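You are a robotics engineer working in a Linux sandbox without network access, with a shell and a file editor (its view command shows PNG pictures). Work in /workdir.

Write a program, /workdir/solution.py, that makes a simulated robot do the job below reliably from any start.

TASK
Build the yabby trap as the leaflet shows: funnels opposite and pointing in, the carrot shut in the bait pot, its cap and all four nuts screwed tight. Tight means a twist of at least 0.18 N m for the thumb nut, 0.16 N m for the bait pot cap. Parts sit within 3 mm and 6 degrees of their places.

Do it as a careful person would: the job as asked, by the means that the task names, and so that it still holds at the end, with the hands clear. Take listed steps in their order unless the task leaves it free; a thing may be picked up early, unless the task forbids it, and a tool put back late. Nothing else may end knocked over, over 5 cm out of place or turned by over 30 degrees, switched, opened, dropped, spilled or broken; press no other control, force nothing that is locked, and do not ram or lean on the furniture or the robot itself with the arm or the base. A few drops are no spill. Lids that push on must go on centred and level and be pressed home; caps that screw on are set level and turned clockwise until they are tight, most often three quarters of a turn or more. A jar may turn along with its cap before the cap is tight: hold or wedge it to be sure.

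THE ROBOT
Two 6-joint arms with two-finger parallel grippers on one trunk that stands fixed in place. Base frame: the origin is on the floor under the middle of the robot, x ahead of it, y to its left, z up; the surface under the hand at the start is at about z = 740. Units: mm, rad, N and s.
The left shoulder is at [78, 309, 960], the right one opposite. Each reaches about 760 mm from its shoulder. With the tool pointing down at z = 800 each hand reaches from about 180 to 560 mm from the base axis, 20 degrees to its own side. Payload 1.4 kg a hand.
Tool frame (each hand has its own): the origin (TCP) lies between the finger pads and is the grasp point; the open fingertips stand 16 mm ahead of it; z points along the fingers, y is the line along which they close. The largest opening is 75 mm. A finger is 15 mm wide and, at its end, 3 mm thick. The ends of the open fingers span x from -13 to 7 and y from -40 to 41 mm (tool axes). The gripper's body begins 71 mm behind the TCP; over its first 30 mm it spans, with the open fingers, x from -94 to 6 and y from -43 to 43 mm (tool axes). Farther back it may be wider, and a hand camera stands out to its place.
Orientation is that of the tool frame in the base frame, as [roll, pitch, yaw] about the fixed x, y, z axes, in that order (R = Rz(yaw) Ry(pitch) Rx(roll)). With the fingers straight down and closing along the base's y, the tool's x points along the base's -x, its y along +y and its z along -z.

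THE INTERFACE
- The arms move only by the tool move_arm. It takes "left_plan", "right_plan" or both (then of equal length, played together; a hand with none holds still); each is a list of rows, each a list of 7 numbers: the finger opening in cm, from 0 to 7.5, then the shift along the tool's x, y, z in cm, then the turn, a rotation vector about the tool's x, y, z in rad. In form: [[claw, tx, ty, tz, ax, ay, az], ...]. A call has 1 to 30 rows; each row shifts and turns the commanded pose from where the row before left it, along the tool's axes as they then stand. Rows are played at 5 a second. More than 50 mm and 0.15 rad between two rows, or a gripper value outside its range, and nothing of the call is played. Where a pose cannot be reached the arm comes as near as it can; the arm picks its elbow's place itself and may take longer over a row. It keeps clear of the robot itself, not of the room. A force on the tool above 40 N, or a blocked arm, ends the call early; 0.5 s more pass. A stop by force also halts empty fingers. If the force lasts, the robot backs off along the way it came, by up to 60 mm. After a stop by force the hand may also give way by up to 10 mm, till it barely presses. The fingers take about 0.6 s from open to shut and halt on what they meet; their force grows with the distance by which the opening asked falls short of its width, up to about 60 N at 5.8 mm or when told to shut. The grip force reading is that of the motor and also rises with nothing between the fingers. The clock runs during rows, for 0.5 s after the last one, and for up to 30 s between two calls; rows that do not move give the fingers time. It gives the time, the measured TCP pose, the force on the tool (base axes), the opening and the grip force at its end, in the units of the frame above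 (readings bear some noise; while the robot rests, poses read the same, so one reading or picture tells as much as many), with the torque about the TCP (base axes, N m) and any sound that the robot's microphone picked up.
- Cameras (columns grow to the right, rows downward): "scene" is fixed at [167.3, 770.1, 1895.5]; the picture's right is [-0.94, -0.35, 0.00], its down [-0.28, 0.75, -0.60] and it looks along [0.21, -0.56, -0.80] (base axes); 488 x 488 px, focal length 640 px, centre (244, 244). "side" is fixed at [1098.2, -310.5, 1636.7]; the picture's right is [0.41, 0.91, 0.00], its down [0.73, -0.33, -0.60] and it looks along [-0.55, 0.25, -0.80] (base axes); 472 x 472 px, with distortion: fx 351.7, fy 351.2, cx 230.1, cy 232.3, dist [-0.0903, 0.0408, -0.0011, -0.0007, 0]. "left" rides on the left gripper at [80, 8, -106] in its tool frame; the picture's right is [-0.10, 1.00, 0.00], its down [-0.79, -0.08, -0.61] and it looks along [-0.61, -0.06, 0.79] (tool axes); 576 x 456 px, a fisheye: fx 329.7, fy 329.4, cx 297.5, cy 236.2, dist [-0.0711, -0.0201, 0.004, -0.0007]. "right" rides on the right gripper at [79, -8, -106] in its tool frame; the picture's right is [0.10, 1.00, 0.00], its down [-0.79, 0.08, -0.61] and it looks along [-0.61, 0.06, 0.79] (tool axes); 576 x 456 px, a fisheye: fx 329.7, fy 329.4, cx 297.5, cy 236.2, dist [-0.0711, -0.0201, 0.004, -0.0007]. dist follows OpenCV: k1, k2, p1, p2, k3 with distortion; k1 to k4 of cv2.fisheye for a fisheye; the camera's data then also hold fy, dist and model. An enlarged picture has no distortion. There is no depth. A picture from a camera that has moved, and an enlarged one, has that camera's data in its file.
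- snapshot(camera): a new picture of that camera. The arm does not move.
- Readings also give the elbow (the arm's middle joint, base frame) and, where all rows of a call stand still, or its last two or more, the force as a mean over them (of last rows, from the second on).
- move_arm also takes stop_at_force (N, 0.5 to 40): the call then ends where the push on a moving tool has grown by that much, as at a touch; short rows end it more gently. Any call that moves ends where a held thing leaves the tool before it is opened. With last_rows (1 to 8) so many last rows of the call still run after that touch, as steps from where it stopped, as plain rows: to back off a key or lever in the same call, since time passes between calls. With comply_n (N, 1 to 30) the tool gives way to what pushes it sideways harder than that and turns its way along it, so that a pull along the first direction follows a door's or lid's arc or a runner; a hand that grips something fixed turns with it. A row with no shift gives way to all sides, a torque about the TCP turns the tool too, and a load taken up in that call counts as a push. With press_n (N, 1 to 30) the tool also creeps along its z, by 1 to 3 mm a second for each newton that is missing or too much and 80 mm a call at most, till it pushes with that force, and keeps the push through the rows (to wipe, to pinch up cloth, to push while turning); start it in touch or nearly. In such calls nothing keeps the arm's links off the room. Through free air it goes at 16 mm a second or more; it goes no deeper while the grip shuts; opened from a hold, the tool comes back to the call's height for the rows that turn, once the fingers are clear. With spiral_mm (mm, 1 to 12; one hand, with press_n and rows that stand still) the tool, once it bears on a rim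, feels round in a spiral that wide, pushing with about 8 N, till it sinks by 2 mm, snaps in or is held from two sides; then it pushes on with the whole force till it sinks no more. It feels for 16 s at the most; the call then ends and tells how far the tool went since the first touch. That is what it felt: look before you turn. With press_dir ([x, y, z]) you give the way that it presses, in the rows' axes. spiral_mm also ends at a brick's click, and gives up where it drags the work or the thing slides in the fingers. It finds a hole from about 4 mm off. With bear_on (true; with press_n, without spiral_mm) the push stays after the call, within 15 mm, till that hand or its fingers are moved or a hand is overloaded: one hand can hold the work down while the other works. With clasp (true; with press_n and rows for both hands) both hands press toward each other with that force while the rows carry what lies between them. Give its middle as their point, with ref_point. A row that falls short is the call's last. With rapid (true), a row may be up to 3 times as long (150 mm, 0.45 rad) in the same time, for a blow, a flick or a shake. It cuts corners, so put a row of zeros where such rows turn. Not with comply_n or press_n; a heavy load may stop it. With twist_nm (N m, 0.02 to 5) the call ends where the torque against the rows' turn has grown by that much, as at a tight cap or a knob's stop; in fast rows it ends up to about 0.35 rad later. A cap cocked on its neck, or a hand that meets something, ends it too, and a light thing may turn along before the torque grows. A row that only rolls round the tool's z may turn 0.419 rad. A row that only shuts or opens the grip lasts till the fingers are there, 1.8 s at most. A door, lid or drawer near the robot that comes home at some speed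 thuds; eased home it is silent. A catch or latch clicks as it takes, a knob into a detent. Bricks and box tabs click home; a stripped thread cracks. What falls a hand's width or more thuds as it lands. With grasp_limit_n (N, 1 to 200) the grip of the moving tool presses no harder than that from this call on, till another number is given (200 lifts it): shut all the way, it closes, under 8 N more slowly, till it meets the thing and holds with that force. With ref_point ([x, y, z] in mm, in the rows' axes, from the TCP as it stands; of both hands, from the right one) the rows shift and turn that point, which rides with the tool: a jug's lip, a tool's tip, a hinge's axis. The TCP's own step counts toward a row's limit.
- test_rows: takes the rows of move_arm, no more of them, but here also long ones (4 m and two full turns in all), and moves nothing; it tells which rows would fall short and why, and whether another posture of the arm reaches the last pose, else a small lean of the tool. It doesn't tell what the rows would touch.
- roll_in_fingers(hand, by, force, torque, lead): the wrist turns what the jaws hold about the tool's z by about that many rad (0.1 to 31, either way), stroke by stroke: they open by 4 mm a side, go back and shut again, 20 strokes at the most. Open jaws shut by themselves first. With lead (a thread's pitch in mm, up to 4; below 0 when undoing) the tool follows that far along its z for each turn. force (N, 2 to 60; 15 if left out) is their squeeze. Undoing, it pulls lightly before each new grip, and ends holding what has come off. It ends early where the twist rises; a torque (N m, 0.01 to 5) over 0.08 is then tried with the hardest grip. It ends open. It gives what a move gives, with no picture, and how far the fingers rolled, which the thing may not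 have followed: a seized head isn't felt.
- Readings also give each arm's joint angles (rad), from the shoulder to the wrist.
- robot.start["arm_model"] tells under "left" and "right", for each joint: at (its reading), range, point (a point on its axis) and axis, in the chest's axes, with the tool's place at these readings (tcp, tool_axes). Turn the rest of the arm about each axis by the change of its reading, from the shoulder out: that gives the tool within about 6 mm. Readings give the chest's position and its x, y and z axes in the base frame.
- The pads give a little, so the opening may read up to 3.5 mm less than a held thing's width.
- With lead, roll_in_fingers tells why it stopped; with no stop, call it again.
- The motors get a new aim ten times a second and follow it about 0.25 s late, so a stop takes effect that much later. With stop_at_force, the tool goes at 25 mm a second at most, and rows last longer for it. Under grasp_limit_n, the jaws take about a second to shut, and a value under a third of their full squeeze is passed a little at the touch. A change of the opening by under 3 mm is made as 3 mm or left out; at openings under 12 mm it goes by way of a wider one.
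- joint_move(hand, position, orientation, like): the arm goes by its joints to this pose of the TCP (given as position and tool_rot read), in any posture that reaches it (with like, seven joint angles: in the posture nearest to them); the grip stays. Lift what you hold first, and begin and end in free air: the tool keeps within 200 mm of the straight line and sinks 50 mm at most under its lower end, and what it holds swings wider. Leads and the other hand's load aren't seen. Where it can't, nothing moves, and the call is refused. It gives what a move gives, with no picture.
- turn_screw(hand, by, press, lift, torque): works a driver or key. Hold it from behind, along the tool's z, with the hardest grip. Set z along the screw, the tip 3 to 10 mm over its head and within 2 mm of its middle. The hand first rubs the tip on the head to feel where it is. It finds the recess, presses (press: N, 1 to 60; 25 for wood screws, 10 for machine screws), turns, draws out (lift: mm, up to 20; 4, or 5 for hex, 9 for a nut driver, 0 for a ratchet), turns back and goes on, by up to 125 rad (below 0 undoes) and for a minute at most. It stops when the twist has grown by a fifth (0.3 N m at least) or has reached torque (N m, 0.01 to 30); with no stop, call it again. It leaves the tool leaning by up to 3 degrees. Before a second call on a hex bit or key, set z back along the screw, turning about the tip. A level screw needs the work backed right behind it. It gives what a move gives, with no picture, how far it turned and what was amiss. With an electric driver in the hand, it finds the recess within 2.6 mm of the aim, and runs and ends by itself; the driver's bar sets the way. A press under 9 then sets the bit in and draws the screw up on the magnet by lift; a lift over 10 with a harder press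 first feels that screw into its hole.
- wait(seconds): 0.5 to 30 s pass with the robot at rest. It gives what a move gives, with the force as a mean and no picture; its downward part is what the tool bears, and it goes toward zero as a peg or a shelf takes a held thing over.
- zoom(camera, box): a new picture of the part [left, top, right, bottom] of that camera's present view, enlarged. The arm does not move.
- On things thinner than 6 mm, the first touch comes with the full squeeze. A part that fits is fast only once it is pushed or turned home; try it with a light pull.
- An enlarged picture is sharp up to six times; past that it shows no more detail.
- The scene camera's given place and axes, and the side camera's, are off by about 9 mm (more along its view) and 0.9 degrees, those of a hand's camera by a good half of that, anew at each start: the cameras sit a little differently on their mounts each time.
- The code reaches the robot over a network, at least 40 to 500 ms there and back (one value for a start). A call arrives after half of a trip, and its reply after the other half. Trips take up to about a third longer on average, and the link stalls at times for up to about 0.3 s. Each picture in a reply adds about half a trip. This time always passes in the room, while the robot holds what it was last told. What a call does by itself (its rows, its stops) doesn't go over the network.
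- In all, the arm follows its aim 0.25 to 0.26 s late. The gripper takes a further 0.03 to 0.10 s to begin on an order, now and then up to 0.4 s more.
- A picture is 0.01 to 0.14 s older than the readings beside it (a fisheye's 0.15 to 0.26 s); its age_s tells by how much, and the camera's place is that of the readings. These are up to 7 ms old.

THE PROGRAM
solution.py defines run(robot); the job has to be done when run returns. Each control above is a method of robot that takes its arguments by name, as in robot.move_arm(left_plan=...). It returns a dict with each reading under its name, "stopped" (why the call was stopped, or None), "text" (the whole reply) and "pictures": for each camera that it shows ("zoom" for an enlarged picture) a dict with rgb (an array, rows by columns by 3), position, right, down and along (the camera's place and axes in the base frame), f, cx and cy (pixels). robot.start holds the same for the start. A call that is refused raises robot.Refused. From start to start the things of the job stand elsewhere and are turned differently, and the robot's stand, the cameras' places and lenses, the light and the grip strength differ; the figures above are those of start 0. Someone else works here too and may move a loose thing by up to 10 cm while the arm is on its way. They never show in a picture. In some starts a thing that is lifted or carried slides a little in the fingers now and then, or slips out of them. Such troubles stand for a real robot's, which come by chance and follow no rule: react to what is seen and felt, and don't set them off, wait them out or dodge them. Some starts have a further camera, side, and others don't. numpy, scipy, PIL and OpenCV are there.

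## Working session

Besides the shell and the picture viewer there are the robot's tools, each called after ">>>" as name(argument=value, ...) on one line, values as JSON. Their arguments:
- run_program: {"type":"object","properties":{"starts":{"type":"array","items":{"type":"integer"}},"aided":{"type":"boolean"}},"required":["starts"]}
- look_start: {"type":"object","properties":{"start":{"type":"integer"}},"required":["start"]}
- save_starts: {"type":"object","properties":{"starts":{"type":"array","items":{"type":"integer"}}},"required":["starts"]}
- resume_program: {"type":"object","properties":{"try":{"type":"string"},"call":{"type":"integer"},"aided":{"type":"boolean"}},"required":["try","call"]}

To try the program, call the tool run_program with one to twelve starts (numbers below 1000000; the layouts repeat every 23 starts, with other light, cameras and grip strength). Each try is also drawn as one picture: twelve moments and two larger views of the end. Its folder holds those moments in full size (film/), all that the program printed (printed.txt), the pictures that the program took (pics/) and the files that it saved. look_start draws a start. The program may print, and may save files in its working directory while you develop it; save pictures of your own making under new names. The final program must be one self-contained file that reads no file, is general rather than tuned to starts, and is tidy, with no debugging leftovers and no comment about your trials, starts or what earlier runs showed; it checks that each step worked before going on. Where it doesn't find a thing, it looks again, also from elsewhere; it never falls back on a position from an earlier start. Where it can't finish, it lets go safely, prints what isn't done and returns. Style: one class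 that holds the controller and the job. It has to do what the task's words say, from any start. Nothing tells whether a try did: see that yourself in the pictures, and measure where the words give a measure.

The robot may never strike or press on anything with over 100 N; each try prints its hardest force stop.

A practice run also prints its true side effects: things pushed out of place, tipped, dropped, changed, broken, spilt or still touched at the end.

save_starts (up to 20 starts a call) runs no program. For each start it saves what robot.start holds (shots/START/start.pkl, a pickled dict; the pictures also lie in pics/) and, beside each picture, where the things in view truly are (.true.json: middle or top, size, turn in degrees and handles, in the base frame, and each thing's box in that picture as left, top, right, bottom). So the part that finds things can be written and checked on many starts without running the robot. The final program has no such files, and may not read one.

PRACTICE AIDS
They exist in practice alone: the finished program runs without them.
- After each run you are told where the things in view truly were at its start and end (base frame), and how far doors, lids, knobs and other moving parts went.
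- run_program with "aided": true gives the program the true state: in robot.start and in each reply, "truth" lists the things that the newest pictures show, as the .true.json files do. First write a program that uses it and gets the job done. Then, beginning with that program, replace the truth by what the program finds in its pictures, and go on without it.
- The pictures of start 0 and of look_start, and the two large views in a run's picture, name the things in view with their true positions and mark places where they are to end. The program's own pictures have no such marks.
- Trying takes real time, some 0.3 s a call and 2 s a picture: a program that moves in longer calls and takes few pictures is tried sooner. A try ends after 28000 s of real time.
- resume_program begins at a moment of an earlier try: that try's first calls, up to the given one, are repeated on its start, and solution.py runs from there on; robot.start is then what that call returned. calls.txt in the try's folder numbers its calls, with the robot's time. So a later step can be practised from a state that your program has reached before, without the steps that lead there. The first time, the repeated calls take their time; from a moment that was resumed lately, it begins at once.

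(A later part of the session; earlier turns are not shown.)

```bash
cd /workdir; cat tools/dev.py; echo -------; cat tools/mock0.py; echo -------; cat tools/build.sh; cat tools/pr.sh; cat tools/vf.py; echo ------; cat v/layouts.txt | cut -c1-420; ls; ls tools
```

```text
"""development wrapper: logging, overlays, truth"""
import sys,os,pickle,time,copy
import trap
from trap import *
np.set_printoptions(precision=2,suppress=True,linewidth=200)
KIND={'yabby trap base':'base','corner post':'post','mesh wall':'mesh wall','funnel wall':'funnel wall','carrot chunk':'carrot','top rim':'rim','thumb nut':'nut','bait pot cap':'cap'}
def overlay(picture,fit,s=1):
    im=np.ascontiguousarray(picture['rgb']).copy()
    if s!=1: im=cv2.resize(im,None,fx=s,fy=s,interpolation=cv2.INTER_CUBIC)
    if fit is not None:
        for u,a in zip(fit.pixels,fit.agrees):
            cv2.circle(im,(int((u[0]+.5)*s*8-4),int((u[1]+.5)*s*8-4)),10,(0,255,0) if a>.4 else (255,0,255),-1,cv2.LINE_AA,3)
    return im
_fit=trap.fit_edges
LAST={}
def logged_fit(picture,model,expected,spread,scenery):
    t=time.time(); fit=_fit(picture,model,expected,spread,scenery); LAST.update(fit=fit,expected=expected,spread=spread,scenery=scenery,t=time.time()-t); return fit
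trap.fit_edges=logged_fit
class Dev(TrapBuilder):
    nfit=0; ncall=0; quiet=False; dump=True
    def __init__(s,robot):
        s.moves=[]; super().__init__(robot)
    def call(s,control,**k):
        s.ncall+=1; r=super().call(control,**k)
        if r: print('  STOPPED',control,r)
        return r
    def picture(s,camera,box=None):
        s.ncall+=1; p=super().picture(camera,box); p['n']=s.ncall; return p
    def play(s,hand,aims,**o):
        a=s.arms[hand]; q0=a.joints.copy(); c0=a.aim.copy(); r=super().play(hand,aims,**o)
        s.moves.append(dict(n=s.ncall,hand=hand,q0=q0,c0=c0,aims=np.array(aims),c=a.aim.copy(),q=a.joints.copy(),load=a.load.kind if a.load else None,F=s.reply[hand+'_force'],T=s.reply[hand+'_ft_torque'],t=s.reply['time']))
        return r
    def measure(s,picture,body,least=0.45,**k):
        r=super().measure(picture,body,least,**k); fit=LAST['fit']; s.nfit+=1
        txt='none' if fit is None else 'match %.2f n %d surprise %.1f stout %.1f move %s'%(fit.match,fit.points,fit.surprise,fit.stout,twist(inverse(LAST['expected'])@fit.pose)*[57.3,57.3,57.3,1,1,1])
        if not s.quiet: print('  fit %d pic %s %s %s %s %s (%.2fs)'%(s.nfit,picture.get('n'),picture['camera'],body.kind,'OK' if r else 'REJECTED',txt,LAST['t']))
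        if s.dump:
            os.makedirs('fits',exist_ok=True)
            pic={k:v for k,v in picture.items() if k not in('features','rgb')}; pic['jpg']=cv2.imencode('.png',np.ascontiguousarray(picture['rgb']))[1] if s.dump==2 else cv2.imencode('.jpg',np.ascontiguousarray(picture['rgb']),[1,95,cv2.IMWRITE_JPEG_SAMPLING_FACTOR,cv2.IMWRITE_JPEG_SAMPLING_FACTOR_444])[1]
            h=picture['camera']
            pickle.dump(dict(pic=pic,kind=body.kind,camera=s.pose(s.cameras[h]),world=s.pose(body),ok=bool(r),q=s.arms[h].joints if h in SIDE else None,way=s.arms[h].way if h in SIDE else None,mount=s.cameras[h].local,**LAST),open('fits/%d.pkl'%s.nfit,'wb'))
        return r
    def follow(s,hand,path,*a,**k):
        r=super().follow(hand,path,*a,**k); e=s.true_joints(hand)-np.array(path)[-1]
        if s.quiet is None: print('  follow #%d'%s.ncall,hand,len(path),'miss',e*1000,'way',s.arms[hand].way,'tip',(links(hand,s.true_joints(hand))[6]-links(hand,np.array(path)[-1])[6])[:3,3])
        return r
    def truth(s,part):
        """true minus believed centre"""
        r=s.robot.snapshot(camera='side'); s.ncall+=1; c=carry(s.pose(part),[(part.shape.edges[:,:2].reshape(-1,3).min(0)+part.shape.edges[:,:2].reshape(-1,3).max(0))/2])[0]
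        t=min((t for t in r['truth'] if KIND.get(t['name'])==part.kind),key=lambda t:length(c-t['centre']),default=None)
        if t: print('  TRUTH %s %s yaw %d tilt %d z %s -belief %s (yaw %.1f tilt %.1f)'%(part.kind,[int(v) for v in t['centre']],t['yaw'],t['tilt'],[int(v) for v in t['foot_top_z']],np.round(t['centre']-c,1),np.degrees(heading(s.pose(part))),np.degrees(np.arccos(s.pose(part)[2,2]))))
    def from_truth(s,truth,sig=6):
        for t in truth:
            k=KIND.get(t['name'])
            if k is None: continue
            c=t['centre']; yaw=np.radians(t['yaw'])
            if 'wall' in k:
                M=shift(c[0],c[1],748)@spin(2,yaw)@shift(0,-9 if k[0]=='f' else 0); s.add(k,None,M,[.03,.004,.02,sig,sig,1])
            else: s.add(k,None,on_table(c[0],c[1],yaw),[1e-4,1e-4,.05 if k in('base','post','rim') else 1e-4,sig,sig,.05])
    def views(s,h,part,n,dist,target=None,box=None,**k):
        c=s.outline(part).mean(0) if target is None else target
        tools,q=s.viewpoints(h,c,(min(dist),max(dist)+10)); used=[]
        for i in range(n):
            if not len(q): return
            d=np.min([length(tools[:,:3,2]-u[:3,2])+length(tools[:,:3,0]-u[:3,0])*.5 for u in used],0) if used else -length(q-s.true_joints(h))
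            j=int(np.argmax(d)); used.append(tools[j])
            if not s.travel(h,tools[j]): print('no way'); continue
            s.measure(s.close_up(h,s.outline(part) if box is None else box),part,0.3)
    def refind(s,part):
        r=s.robot.snapshot(camera='scene'); r2=s.robot.snapshot(camera='side'); s.ncall+=2; c=s.pose(part)[:3,3]
        t=min((t for t in r['truth']+r2['truth'] if KIND.get(t['name'])==part.kind),key=lambda t:length(c-t['centre']))
        s.rebase(part,None,on_table(*t['centre'][:2],np.radians(t['yaw'])),[1e-4,1e-4,.05 if part.kind in('base','post','rim') else 1e-4,3,3,.05])
    def dpick(s,part,goals,rise,hold=None,**k):
        for i in range(2):
            ch=s.choose_grasp(part,HOLDS[hold or part.kind],goals,rise,**k)
            if ch is None: print('no grasp for',part.kind); return
            h=ch.hand
            print('PICK',part.kind,h,'from',s.pose(part)[:2,3],'to',goals[ch.goal][:3,3],'tilt %.0f'%np.degrees(np.arccos(-ch.grasp[2,2])),'at',ch.grasp[:3,3])
            try: s.pick(part,ch); return ch
            except Setback as e:
                print(e); s.grip(h,ch.hold.opening); s.slide(h,s.tool(h)@shift(z=-60)); s.refind(part)
    def of(s,kind): return [p for p in s.parts if p.kind==kind]
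    def show(s,h,tag=''):
        a=s.arms[h]; r=s.reply
        print(tag,'#%d'%s.ncall,h[0],'t %.0f'%r['time'],'tcp',np.round(s.tool(h)[:3,3],1),'lag',np.round((a.aim-a.joints)*1000).astype(int),'F',r[h+'_force'],'T',r[h+'_ft_torque'],'gap',r[h+'_finger_gap'],r[h+'_grip_force'],*[l for l in r['text'].split('\n') if not l.startswith(('left','right','chest','time'))])
    def state(s):
        for h,a in s.arms.items(): print(h,'root',twist(shift(-60,-300*SIDE[h],-960)@s.pose(a.root))*[1e3,1e3,1e3,1,1,1],'off',a.errors[0]*1000,'flex',a.errors[2]*1000,'back',a.errors[3]*1000,'sag',a.sag*1000,'tool',twist(a.tool.local)*[1e3,1e3,1e3,1,1,1],'mount',twist(inverse(a.mount)@s.cameras[h].local)*[1e3,1e3,1e3,1,1,1])
    def save(s,name='state'):
        d={k:v for k,v in s.__dict__.items() if k not in('robot',)}; d['reply']={k:v for k,v in s.reply.items() if k!='pictures'}
        pickle.dump(d,open(name+'.pkl','wb')); print('SAVED',name,'at call',s.ncall)
    @classmethod
    def load(cls,robot,path):
        s=cls.__new__(cls); s.__dict__.update(pickle.load(open(path,'rb'))); s.robot=robot
        if not hasattr(s,'lenses'): s.lenses=pickle.load(open('/workdir/shots/19/start.pkl','rb'))['pictures']
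        for b in s.bodies: b.shape=SHAPES.get(b.kind)
        s.base=s.of('base')[0]
        return s
def load_fit(run,n):
    d=pickle.load(open(f'{run}/fits/{n}.pkl','rb')); d['pic']['rgb']=cv2.imdecode(d['pic']['jpg'],1); return d
-------
"""tiny kinematic stand-in to catch python errors"""
import sys,pickle,json; sys.path.insert(0,'/workdir/tools')
from dev import *
class Mock:
    class Refused(Exception): pass
    def __init__(s,n):
        s.start=pickle.load(open(f'/workdir/shots/{n}/start.pkl','rb'))
        T=[]
        for c in ('scene','side','left','right'):
            try:
                for t in json.load(open(f'/workdir/shots/{n}/pics/000_{c}.true.json'))['things']:
                    if not any(u['name']==t['name'] and u['centre']==t['centre'] for u in T): T.append(t)
            except FileNotFoundError: pass
        s.start['truth']=T; s.r=dict(s.start); s.P={}
        for h in SIDE:
            r,p,y=s.r[h+'_tool_rot']; s.P[h]=shift(*s.r[h+'_position'])@spin(2,y)@spin(1,p)@spin(0,r)
        s.mount={h:inverse(s.P[h])@camera_pose(s.start['pictures'][h]) for h in SIDE}; s.width=None
    def rep(s):
        for h in SIDE:
            a=s.P[h]; s.r[h+'_position']=a[:3,3].tolist(); s.r[h+'_tool_rot']=[math.atan2(a[2,1],a[2,2]),-math.asin(a[2,0]),heading(a)]
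        s.r['stopped']=None; s.r['text']=''; return dict(s.r)
    def move_arm(s,left_plan=None,right_plan=None,**k):
        for h,pl in (('left',left_plan),('right',right_plan)):
            for r in pl or []:
                s.P[h]=s.P[h]@motion(np.r_[r[4:],np.array(r[1:4])*10]); s.r[h+'_finger_gap']=r[0]*10 or s.width or 0; s.r['time']+=.2
        s.r['time']+=.5; return s.rep()
    def joint_move(s,hand,position,orientation,**k):
        s.P[hand]=shift(*position)@spin(2,orientation[2])@spin(1,orientation[1])@spin(0,orientation[0]); return s.rep()
    def roll_in_fingers(s,**k): return s.rep()
    def wait(s,**k): return s.rep()
    def snapshot(s,camera):
        p=dict(s.start['pictures'].get(camera,s.start['pictures']['scene']))
        if camera in SIDE:
            C=s.P[camera]@s.mount[camera]; p.update(position=C[:3,3],right=C[:3,0],down=C[:3,1],along=C[:3,2])
        return dict(pictures={camera:p},truth=s.start['truth'])
    def zoom(s,camera,box): return dict(pictures=dict(zoom=s.snapshot(camera)['pictures'][camera]))
def patch():
    Dev.dump=False; Dev.quiet=True
    def measure(s,picture,body,least=0.45,**k):
        pose=s.relation(s.cameras[picture['camera']],body)[0]
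        return SimpleNamespace(pose=pose,match=1,surprise=0,points=100)
    Dev.measure=measure; Dev.save=lambda s,n='':None
    og=Dev.grip; ot=Dev.take
    def take(s,part,ch): s.robot.width=ch.hold.width; return ot(s,part,ch)
    def grip(s,h,claw,*a,**k):
        r=og(s,h,claw,*a,**k)
        if claw==0: s.arms[h].gap=s.robot.r[h+'_finger_gap']=s.robot.width
        return r
    Dev.grip=grip; Dev.take=take
    ol=Dev.load.__func__
    def load(cls,robot,path):
        s=ol(cls,robot,path)
        for h,a in s.arms.items(): robot.P[h]=links(h,a.aim)[6]
        return s
    Dev.load=classmethod(load)
if __name__=='__main__':
    patch(); import runpy
    runpy.run_path('/workdir/solution.py')['run'](Mock(int(sys.argv[1])))
-------
#!/bin/bash
cd /workdir/src; cat [a-z]_*.py > /workdir/tools/trap.tmp && mv /workdir/tools/trap.tmp /workdir/tools/trap.py
#!/bin/bash
# print the newest run's printed.txt
d=$(ls -d /workdir/runs/* | tail -1); echo $d; grep -v "${2:-^$}" $d/printed.txt | cut -c1-${1:-190}
from dev import *
from mosaic import mosaic
run=sys.argv[1]; ims=[]
for n in sys.argv[4:]:
    d=load_fit(run,n); im=overlay(d['pic'],d['fit'],1); cv2.putText(im,n+' '+d['kind']+(' %.2f'%d['fit'].match if d['fit'] else ''),(20,20),0,.6,(0,0,255),2); ims.append(im)
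mosaic(ims,'/workdir/v/z.png',int(sys.argv[2]),int(sys.argv[3]))
------
--- 0
   yabby trap base [(588, -44, -91)]
   corner post [(363, 331, -104), (613, 405, -123), (481, 392, -119), (535, 365, -114)]
   mesh wall [(550, 136, 4), (546, 190, 4)]
   funnel wall [(541, 253, 4), (537, 307, 4)]
   carrot chunk [(399, -448, 129)]
   top rim [(716, -431, -1)]
   thumb nut [(566, -226, -148), (497, -278, -42), (361, 4, -156), (508, -442, -153)]
   bait pot cap [(364, -307, -96)]
--- 1
   yabby trap base [(571, 102, -82)]
   corner post [(348, 592, -88), (309, 486, -111), (482, 614, -59), (510, 537, -80)]
   mesh wall [(502, 292, 3), (500, 346, 3)]
   funnel wall [(496, 409, 3), (494, 463, 3)]
   carrot chunk [(639, -403, -81)]
   top rim [(585, -207, -81)]
   thumb nut [(310, -175, -104), (558, -501, 53), (329, -18, 48), (318, 119, 136)]
   bait pot cap [(382, -145, -89)]
--- 2
   yabby trap base [(610, 52, -97)]
   corner post [(351, 443, -120), (391, 382, -98), (443, 519, -52), (661, 483, -82)]
   mesh wall [(556, 237, 4), (552, 291, 4)]
   funnel wall [(548, 354, 4), (544, 407, 4)]
   carrot chunk [(493, -367, 157)]
   top rim [(740, -278, -17)]
   thumb nut [(504, -247, 36), (368, -115, 107), (248, -197, 43), (517, -525, 108)]
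   bait pot cap [(365, -267, -46)]
--- 3
   yabby trap base [(423, 211, -93)]
   corner post [(316, 569, -85), (360, 636, -127), (549, 694, -83), (365, 535, -79)]
   mesh wall [(509, 383, -1), (510, 437, -1)]
   funnel wall [(511, 501, -1), (512, 555, -1)]
   carrot chunk [(453, -284, 124)]
   top rim [(725, -97, -15)]
   thumb nut [(320, -119, 15), (652, 108, -66), (314, -5, -105), (506, -56, -143)]
   bait pot cap [(650, -304, 5)]
--- 4
   yabby trap base [(606, -49, -89)]
   corner post [(521, 467, -111), (418, 389, -115), (670, 317, -111), (479, 369, -51)]
   mesh wall [(494, 129, -1), (495, 183, -1)]
   funnel wall [(497, 246, -1), (498, 300, -1)]
   carrot chunk [(533, -380, 58)]
   top rim [(771, -362, -178)]
   thumb nut [(478, -237, -108), (343, -131, -6), (427, -232, 114), (457, -523, 138)]
   bait pot cap [(394, -373, 146)]
--- 5
   yabby trap base [(602, 49, -96)]
   corner post [(605, 546, -99), (452, 489, -122), (675, 458, -99), (665, 374, -88)]
   mesh wall [(485, 238, 1), (484, 292, 1)]
   funnel wall [(482, 355, 1), (481, 409, 1)]
   carrot chunk [(407, -459, -143)]
   top rim [(632, -261, -99)]
   thumb nut [(354, -55, -68), (275, -283, 133), (328, -266, -25), (420, -136, 14)]
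   bait pot cap [(550, -496, 33)]
--- 6
   yabby trap base [(583, 15, -91)]
   corner post [(438, 491, -123), (422, 372, -116), (485, 441, -64), (414, 280, -55)]
   mesh wall [(565, 194, 0), (565, 248, 0)]
   funnel wall [(566, 311, 0), (566, 365, 0)]
   carrot chunk [(538, -314, 155)]
   top rim [(719, -310, -97)]
   thumb nut [(334, -155, -2), (417, -84, 126), (323, -413, 98), (378, -310, 19)]
   bait pot cap [(392, -546, -72)]
--- 7
   yabby trap base [(573, 49, -97)]
   corner post [(593, 548, -85), (398, 469, -81), (463, 466, -130), (528, 506, -104)]
   mesh wall [(519, 238, -4), (523, 292, -4)]
   funnel wall [(527, 355, -4), (531, 409, -4)]
   carrot chunk [(584, -427, 130)]
   top rim [(663, -255, -89)]
   thumb nut [(420, -177, 24), (379, 56, -157), (272, -194, 66), (384, -335, 134)]
   bait pot cap [(468, -329, 106)]
--- 8
   yabby trap base [(570, 112, -91)]
   corner post [(354, 558, -113), (416, 526, -131), (663, 607, -75), (573, 527, -58)]
   mesh wall [(552, 291, -3), (555, 345, -3)]
   funnel wall [(558, 408, -3), (561, 462, -3)]
   carrot chunk [(435, -298, 106)]
   top rim [(677, -171, -96)]
   thumb nut [(405, -93, -32), (487, -459, 125), (351, -255, 115), (384, -346, -76)]
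   bait pot cap [(329, -63, 61)]
--- 9
   yabby trap base [(500, 213, -91)]
   corner post [(473, 721, -109), (308, 600, -127), (619, 690, -72), (355, 481, -108)]
   mesh wall [(529, 382, 0), (529, 436, 0)]
   funnel wall [(529, 499, 0), (528, 553, 0)]
   carrot chunk [(619, -342, 176)]
   top rim [(594, -134, 103)]
   thumb nut [(277, -70, 116), (338, 207, 115), (361, -115, -118), (327, -318, -157)]
   bait pot cap [(369, -229, -146)]
--- 10
   yabby trap base [(573, -42, -95)]
   corner post [(413, 367, -79), (397, 314, -84), (485, 381, -126), (595, 385, -102)]
   mesh wall [(567, 139, 4), (563, 192, 4)]
   funnel wall [(558, 255, 4), (554, 309, 4)]
   carrot chunk [(289, -198, 18)]
   top rim [(645, -330, -1)]
   thumb nut [(468, -232, -70), (365, 7, -90), (402, -223, 99), (530, -572, 79)]
   bait pot cap [(445, -491, -138)]
--- 11
   yabby trap base [(638, 105, -87)]
   corner post [(407, 534, -88), (488, 553, -84), (636, 560, -110), (486, 501, -91)]
   mesh wall [(472, 279, -3), (475, 333, -3)]
   funnel wall [(478, 396, -3), (481, 450, -3)]
   carrot chunk [(382, -206, 148)]
   top rim [(664, -214, -93)]
   thumb nut [(436, 88, 17), (281, -305, 141), (406, -118, 120), (370, -7, -115)]
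   bait pot cap [(456, -192, -9)]
--- 12
   yabby trap base [(595, 47, -87)]
   corner post [(477, 559, -112), (438, 489, -117), (647, 523, -84), (488, 488, -78)]
   mesh wall [(539, 244, -1), (540, 298, -1)]
   funnel wall [(541, 361, -1), (542, 415, -1)]
   carrot chunk [(467, -436, -132)]
   top rim [(639, -243, -87)]
   thumb nut [(334, 70, 157), (382, -42, -56), (456, -313, -88), (676, -420, -136)]
   bait pot cap [(381, -199, 55)]
--- 13
   yabby trap base [(625, -40, -91)]
   corner post [(374, 296, -114), (451, 365, -69), (624, 432, -53), (426, 267, -96)]
   mesh wall [(558, 136, -4), (562, 190, -4)]
   funnel wall [(566, 253, -4), (570, 307, -4)]
   carrot chunk [(506, -543, 135)]
   top rim [(787, -336, -175)]
   thumb nut [(455, -197, 114), (268, -473, 98), (608, -228, -92), (529, -419, 44)]
   bait pot cap [(348, -354, 60)]
--- 14
   yabby trap base [(598, 34, -89)]
   corner post [(466, 547, -55), (582, 475, -66), (412, 468, -114), (631, 460, -75)]
   mesh wall [(471, 221, 2), (469, 275, 2)]
   funnel wall [(467, 338, 2), (466, 392, 2)]
   carrot chunk [(462, -173, 79)]
   top rim [(729, -283, 92)]
   thumb nut [(330, 79, -158), (479, -457, -176), (330, -112, 55), (309, -347, -88)]
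   bait pot cap [(463, -390, 44)]
--- 15
   yabby trap base [(577, 19, -179)]
   corner post [(317, 465, -103), (535, 454, -89), (501, 503, -56), (470, 409, -109)]
   mesh wall [(484, 192, 1), (483, 246, 1)]
   funnel wall [(483, 309, 1), (482, 363, 1)]
   carrot chunk [(403, -247, 166)]
   top rim [(656, -276, -82)]
   thumb nut [(476, -260, -11), (441, -412, -95), (372, 76, -11), (333, 3, 24)]
   bait pot cap [(371, -425, 8)]
--- 16
   yabby trap base [(623, -22, -84)]
   corner post [(618, 429, -73), (374, 409, -99), (569, 480, -84), (427, 431, -77)]
   mesh wall [(557, 175, 12), (546, 227, 12)]
   funnel wall [(532, 289, 12), (521, 342, 12)]
   carrot chunk [(476, -499, -89)]
   top rim [(669, -311, 180)]
   thumb nut [(334, 80, 10), (626, -583, 155), (501, -255, -56), (418, -22, 1)]
   bait pot cap [(370, -159, -62)]
--- 17
   yabby trap base [(623, 7, -94)]
   corner post [(401, 452, -91), (397, 364, -87), (695, 431, -71), (505, 430, -80)]
   mesh wall [(571, 186, 1), (570, 240, 1)]
   funnel wall [(568, 303, 1), (566, 357, 1)]
   carrot chunk [(530, -482, 138)]
   top rim [(694, -273, -88)]
   thumb nut [(522, -304, 92), (396, 50, 177), (442, -32, 167), (721, -493, 38)]
   bait pot cap [(381, -341, 58)]
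--- 18
   yabby trap base [(574, 14, 0)]
   corner post [(349, 446, -53), (369, 356, -103), (476, 471, -99), (445, 404, -111)]
   mesh wall [(502, 183, -2), (504, 237, -2)]
   funnel wall [(506, 300, -2), (508, 354, -2)]
   carrot chunk [(377, -276, -135)]
   top rim [(672, -319, 90)]
   thumb nut [(382, 121, 137), (536, -542, -77), (469, -167, 158), (324, -303, -114)]
   bait pot cap [(390, -388, 136)]
--- 19
   yabby trap base [(301, 7, -177)]
   corner post [(362, 451, -102), (420, 386, -99), (465, 511, -89), (354, 334, -70)]
   mesh wall [(556, 143, 2), (554, 197, 2)]
   funnel wall [(551, 260, 2), (550, 314, 2)]
   carrot chunk [(428, -336, -105)]
   top rim [(767, -253, -5)]
   thumb nut [(344, -422, 110), (302, -204, 41), (543, -369, -108), (521, -574, -37)]
   bait pot cap [(497, -134, -16)]
--- 20
   yabby trap base [(571, 62, -91)]
   corner post [(361, 490, -93), (465, 454, -118), (501, 533, -77), (543, 500, -81)]
   mesh wall [(544, 233, 3), (541, 287, 3)]
   funnel wall [(537, 350, 3), (534, 404, 3)]
   carrot chunk [(397, -197, -119)]
   top rim [(700, -314, 85)]
   thumb nut [(351, 115, -100), (401, -365, -52), (374, -53, -54), (518, -393, -145)]
   bait pot cap [(435, -273, 136)]
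--- 21
   yabby trap base [(620, 104, -85)]
   corner post [(346, 433, -123), (606, 524, -110), (650, 548, -99), (513, 546, -84)]
   mesh wall [(526, 285, -3), (529, 339, -3)]
   funnel wall [(533, 402, -3), (536, 456, -3)]
   carrot chunk [(386, -242, 101)]
   top rim [(673, -229, -93)]
   thumb nut [(380, -143, -170), (300, -89, 6), (522, -410, 60), (351, -317, -88)]
   bait pot cap [(410, -21, 92)]
--- 22
   yabby trap base [(411, 402, -41)]
   corner post [(-20, 568, -61), (40, 547, -61), (-25, 627, -81), (94, 700, -63)]
   mesh wall [(254, 525, 44), (216, 564, 44)]
   funnel wall [(172, 610, 44), (135, 648, 44)]
   carrot chunk [(391, -82, 70)]
   top rim [(592, 165, -48)]
   thumb nut [(279, 213, -79), (273, 121, 49), (476, 44, 28), (247, 161, 159)]
   bait pot cap [(665, -51, 80)]
--- 23
   yabby trap base [(588, -44, -91)]
   corner post [(363, 331, -104), (613, 405, -123), (481, 392, -119), (535, 365, -114)]
   mesh wall [(550, 136, 4), (546, 190, 4)]
   funnel wall [(541, 253, 4), (537, 307, 4)]
   carrot chunk [(399, -448, 129)]
   top rim [(716, -431, -1)]
   thumb nut [(566, -226, -148), (497, -278, -42), (361, 4, -156), (508, -442, -153)]
   bait pot cap [(364, -307, -96)]
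--- 24
   yabby trap base [(571, 102, -82)]
   corner post [(348, 592, -88), (309, 486, -111), (482, 614, -59), (510, 537, -80)]
   mesh wall [(502, 292, 3), (500, 346, 3)]
   funnel wall [(497, 409, 3), (494, 463, 3)]
   carrot chunk [(639, -403, -81)]
   top rim [(585, -208, -81)]
   thumb nut [(310, -175, -104), (558, -501, 53), (329, -18, 48), (318, 119, 136)]
   bait pot cap [(382, -145, -89)]
--- 25
   yabby trap base [(610, 52, -97)]
   corner post [(351, 443, -120), (391, 382, -98), (443, 519, -52), (661, 483, -82)]
   mesh wall [(556, 237, 4), (552, 291, 4)]
   funnel wall [(548, 354, 4), (544, 407, 4)]
   carrot chunk [(493, -367, 157)]
   top rim [(740, -278, -17)]
   thumb nut [(504, -247, 36), (368, -115, 107), (248, -197, 43), (517, -525, 108)]
   bait pot cap [(365, -267, -46)]
pics
runs
shots
solution.py
src
start0
tools
v
__pycache__
bf1.py
build.sh
bun.py
cal0.py
cal1.py
cal2.py
cal3.py
dev.py
edge0.py
env.py
exp.py
f1.py
f2.py
g1.py
g2.py
g3.py
g4.py
grid.py
kfit.py
kin.py
m1.py
mock0.py
mosaic.py
pr.sh
refit.py
replay9.py
sv.py
sv2.py
t1.py
t2.py
trap.py
v1.py
vf.py
```

View /workdir/start0/pics/000_scene.png

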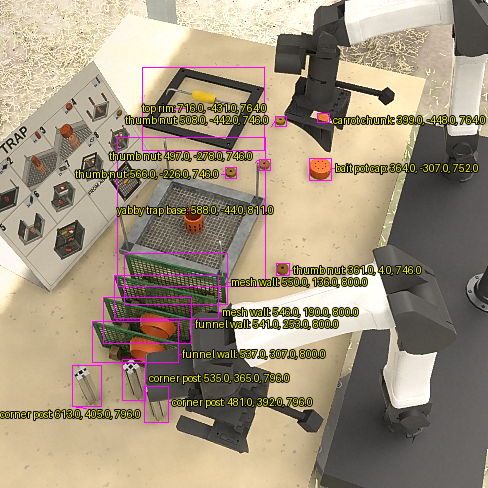

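```bash
cd /workdir; cat solution.py; ls runs | tail -50; ls shots; ls v | head -80; df -h /workdir /tmp
```

```text
import sys; sys.path.insert(0,'/workdir/tools')
from dev import *
def run(robot):
    s=Dev(robot); s.dump=False; out=[]
    for h in SIDE: s.measure(dict(robot.start['pictures'][h],camera=h),s.arms[h].tool)
    def shot(c):
        r=robot.snapshot(camera=c); p=dict(r['pictures'][c],camera=c)
        if c in SIDE: s.note_joints(c, solve(c, camera_pose(p) @ inverse(s.arms[c].mount))[0])
        out.append(dict(pic=p,truth=r['truth'],eye=s.pose(s.cameras[c]),joints={h:(a.joints.copy(),a.way.copy()) for h,a in s.arms.items()}))
    def pose(h,b,far): return shift(60,300*SIDE[h])@spin(2,b*SIDE[h])@(shift(320,0,1130)@spin(1,-.7) if far else shift(180,0,1030)@spin(1,-.2))@DOWN
    s.travel('right',pose('right',.8,1))
    for h in SIDE:
        for b,far in ((0,0),(-.7,0),(-.7,1),(0,1),(.7,1),(.7,0),(1.3,0),(1.3,1))[:8 if h=='left' else 6]:
            if not s.travel(h,pose(h,b,far)): print('no way',h,b,far); continue
            shot(h)
    shot('scene')
    pickle.dump(out,open('survey.pkl','wb')); print(s.reply['time'])
003_start9
004_start0
005_start19
006_start0
007_start19
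008_start1
008_start2
008_start5
009_start19
010_start19
011_start19
012_start19
013_start19
014_start19
015_start19
016_start19
017_start19
018_start19
019_start19
020_start19
021_start19
022_start19
023_start19
024_start19
025_start19
026_start19
027_start19
028_start0
028_start1
028_start10
028_start11
028_start2
028_start3
028_start4
028_start5
028_start6
028_start7
028_start8
028_start9
029_start19
029_start22
0
1
10
11
12
13
14
15
16
17
18
19
2
20
21
22
23
24
25
3
4
5
6
7
8
9
a.png
bun.pkl
cal1.pkl
cal2.pkl
k7.pkl
layouts.txt
m_scene0.png
m_scene1.png
m_side0.png
m_side1.png
survey0.pkl
survey1.pkl
survey10.pkl
survey11.pkl
survey19.pkl
survey2.pkl
survey22.pkl
survey3.pkl
survey4.pkl
survey5.pkl
survey6.pkl
survey7.pkl
survey8.pkl
survey9.pkl
z.png
z1.png
Filesystem      Size  Used Avail Use% Mounted on
/dev/vda        252G  3.3G   78G   4% /
/dev/vda        252G  3.3G   78G   4% /
```

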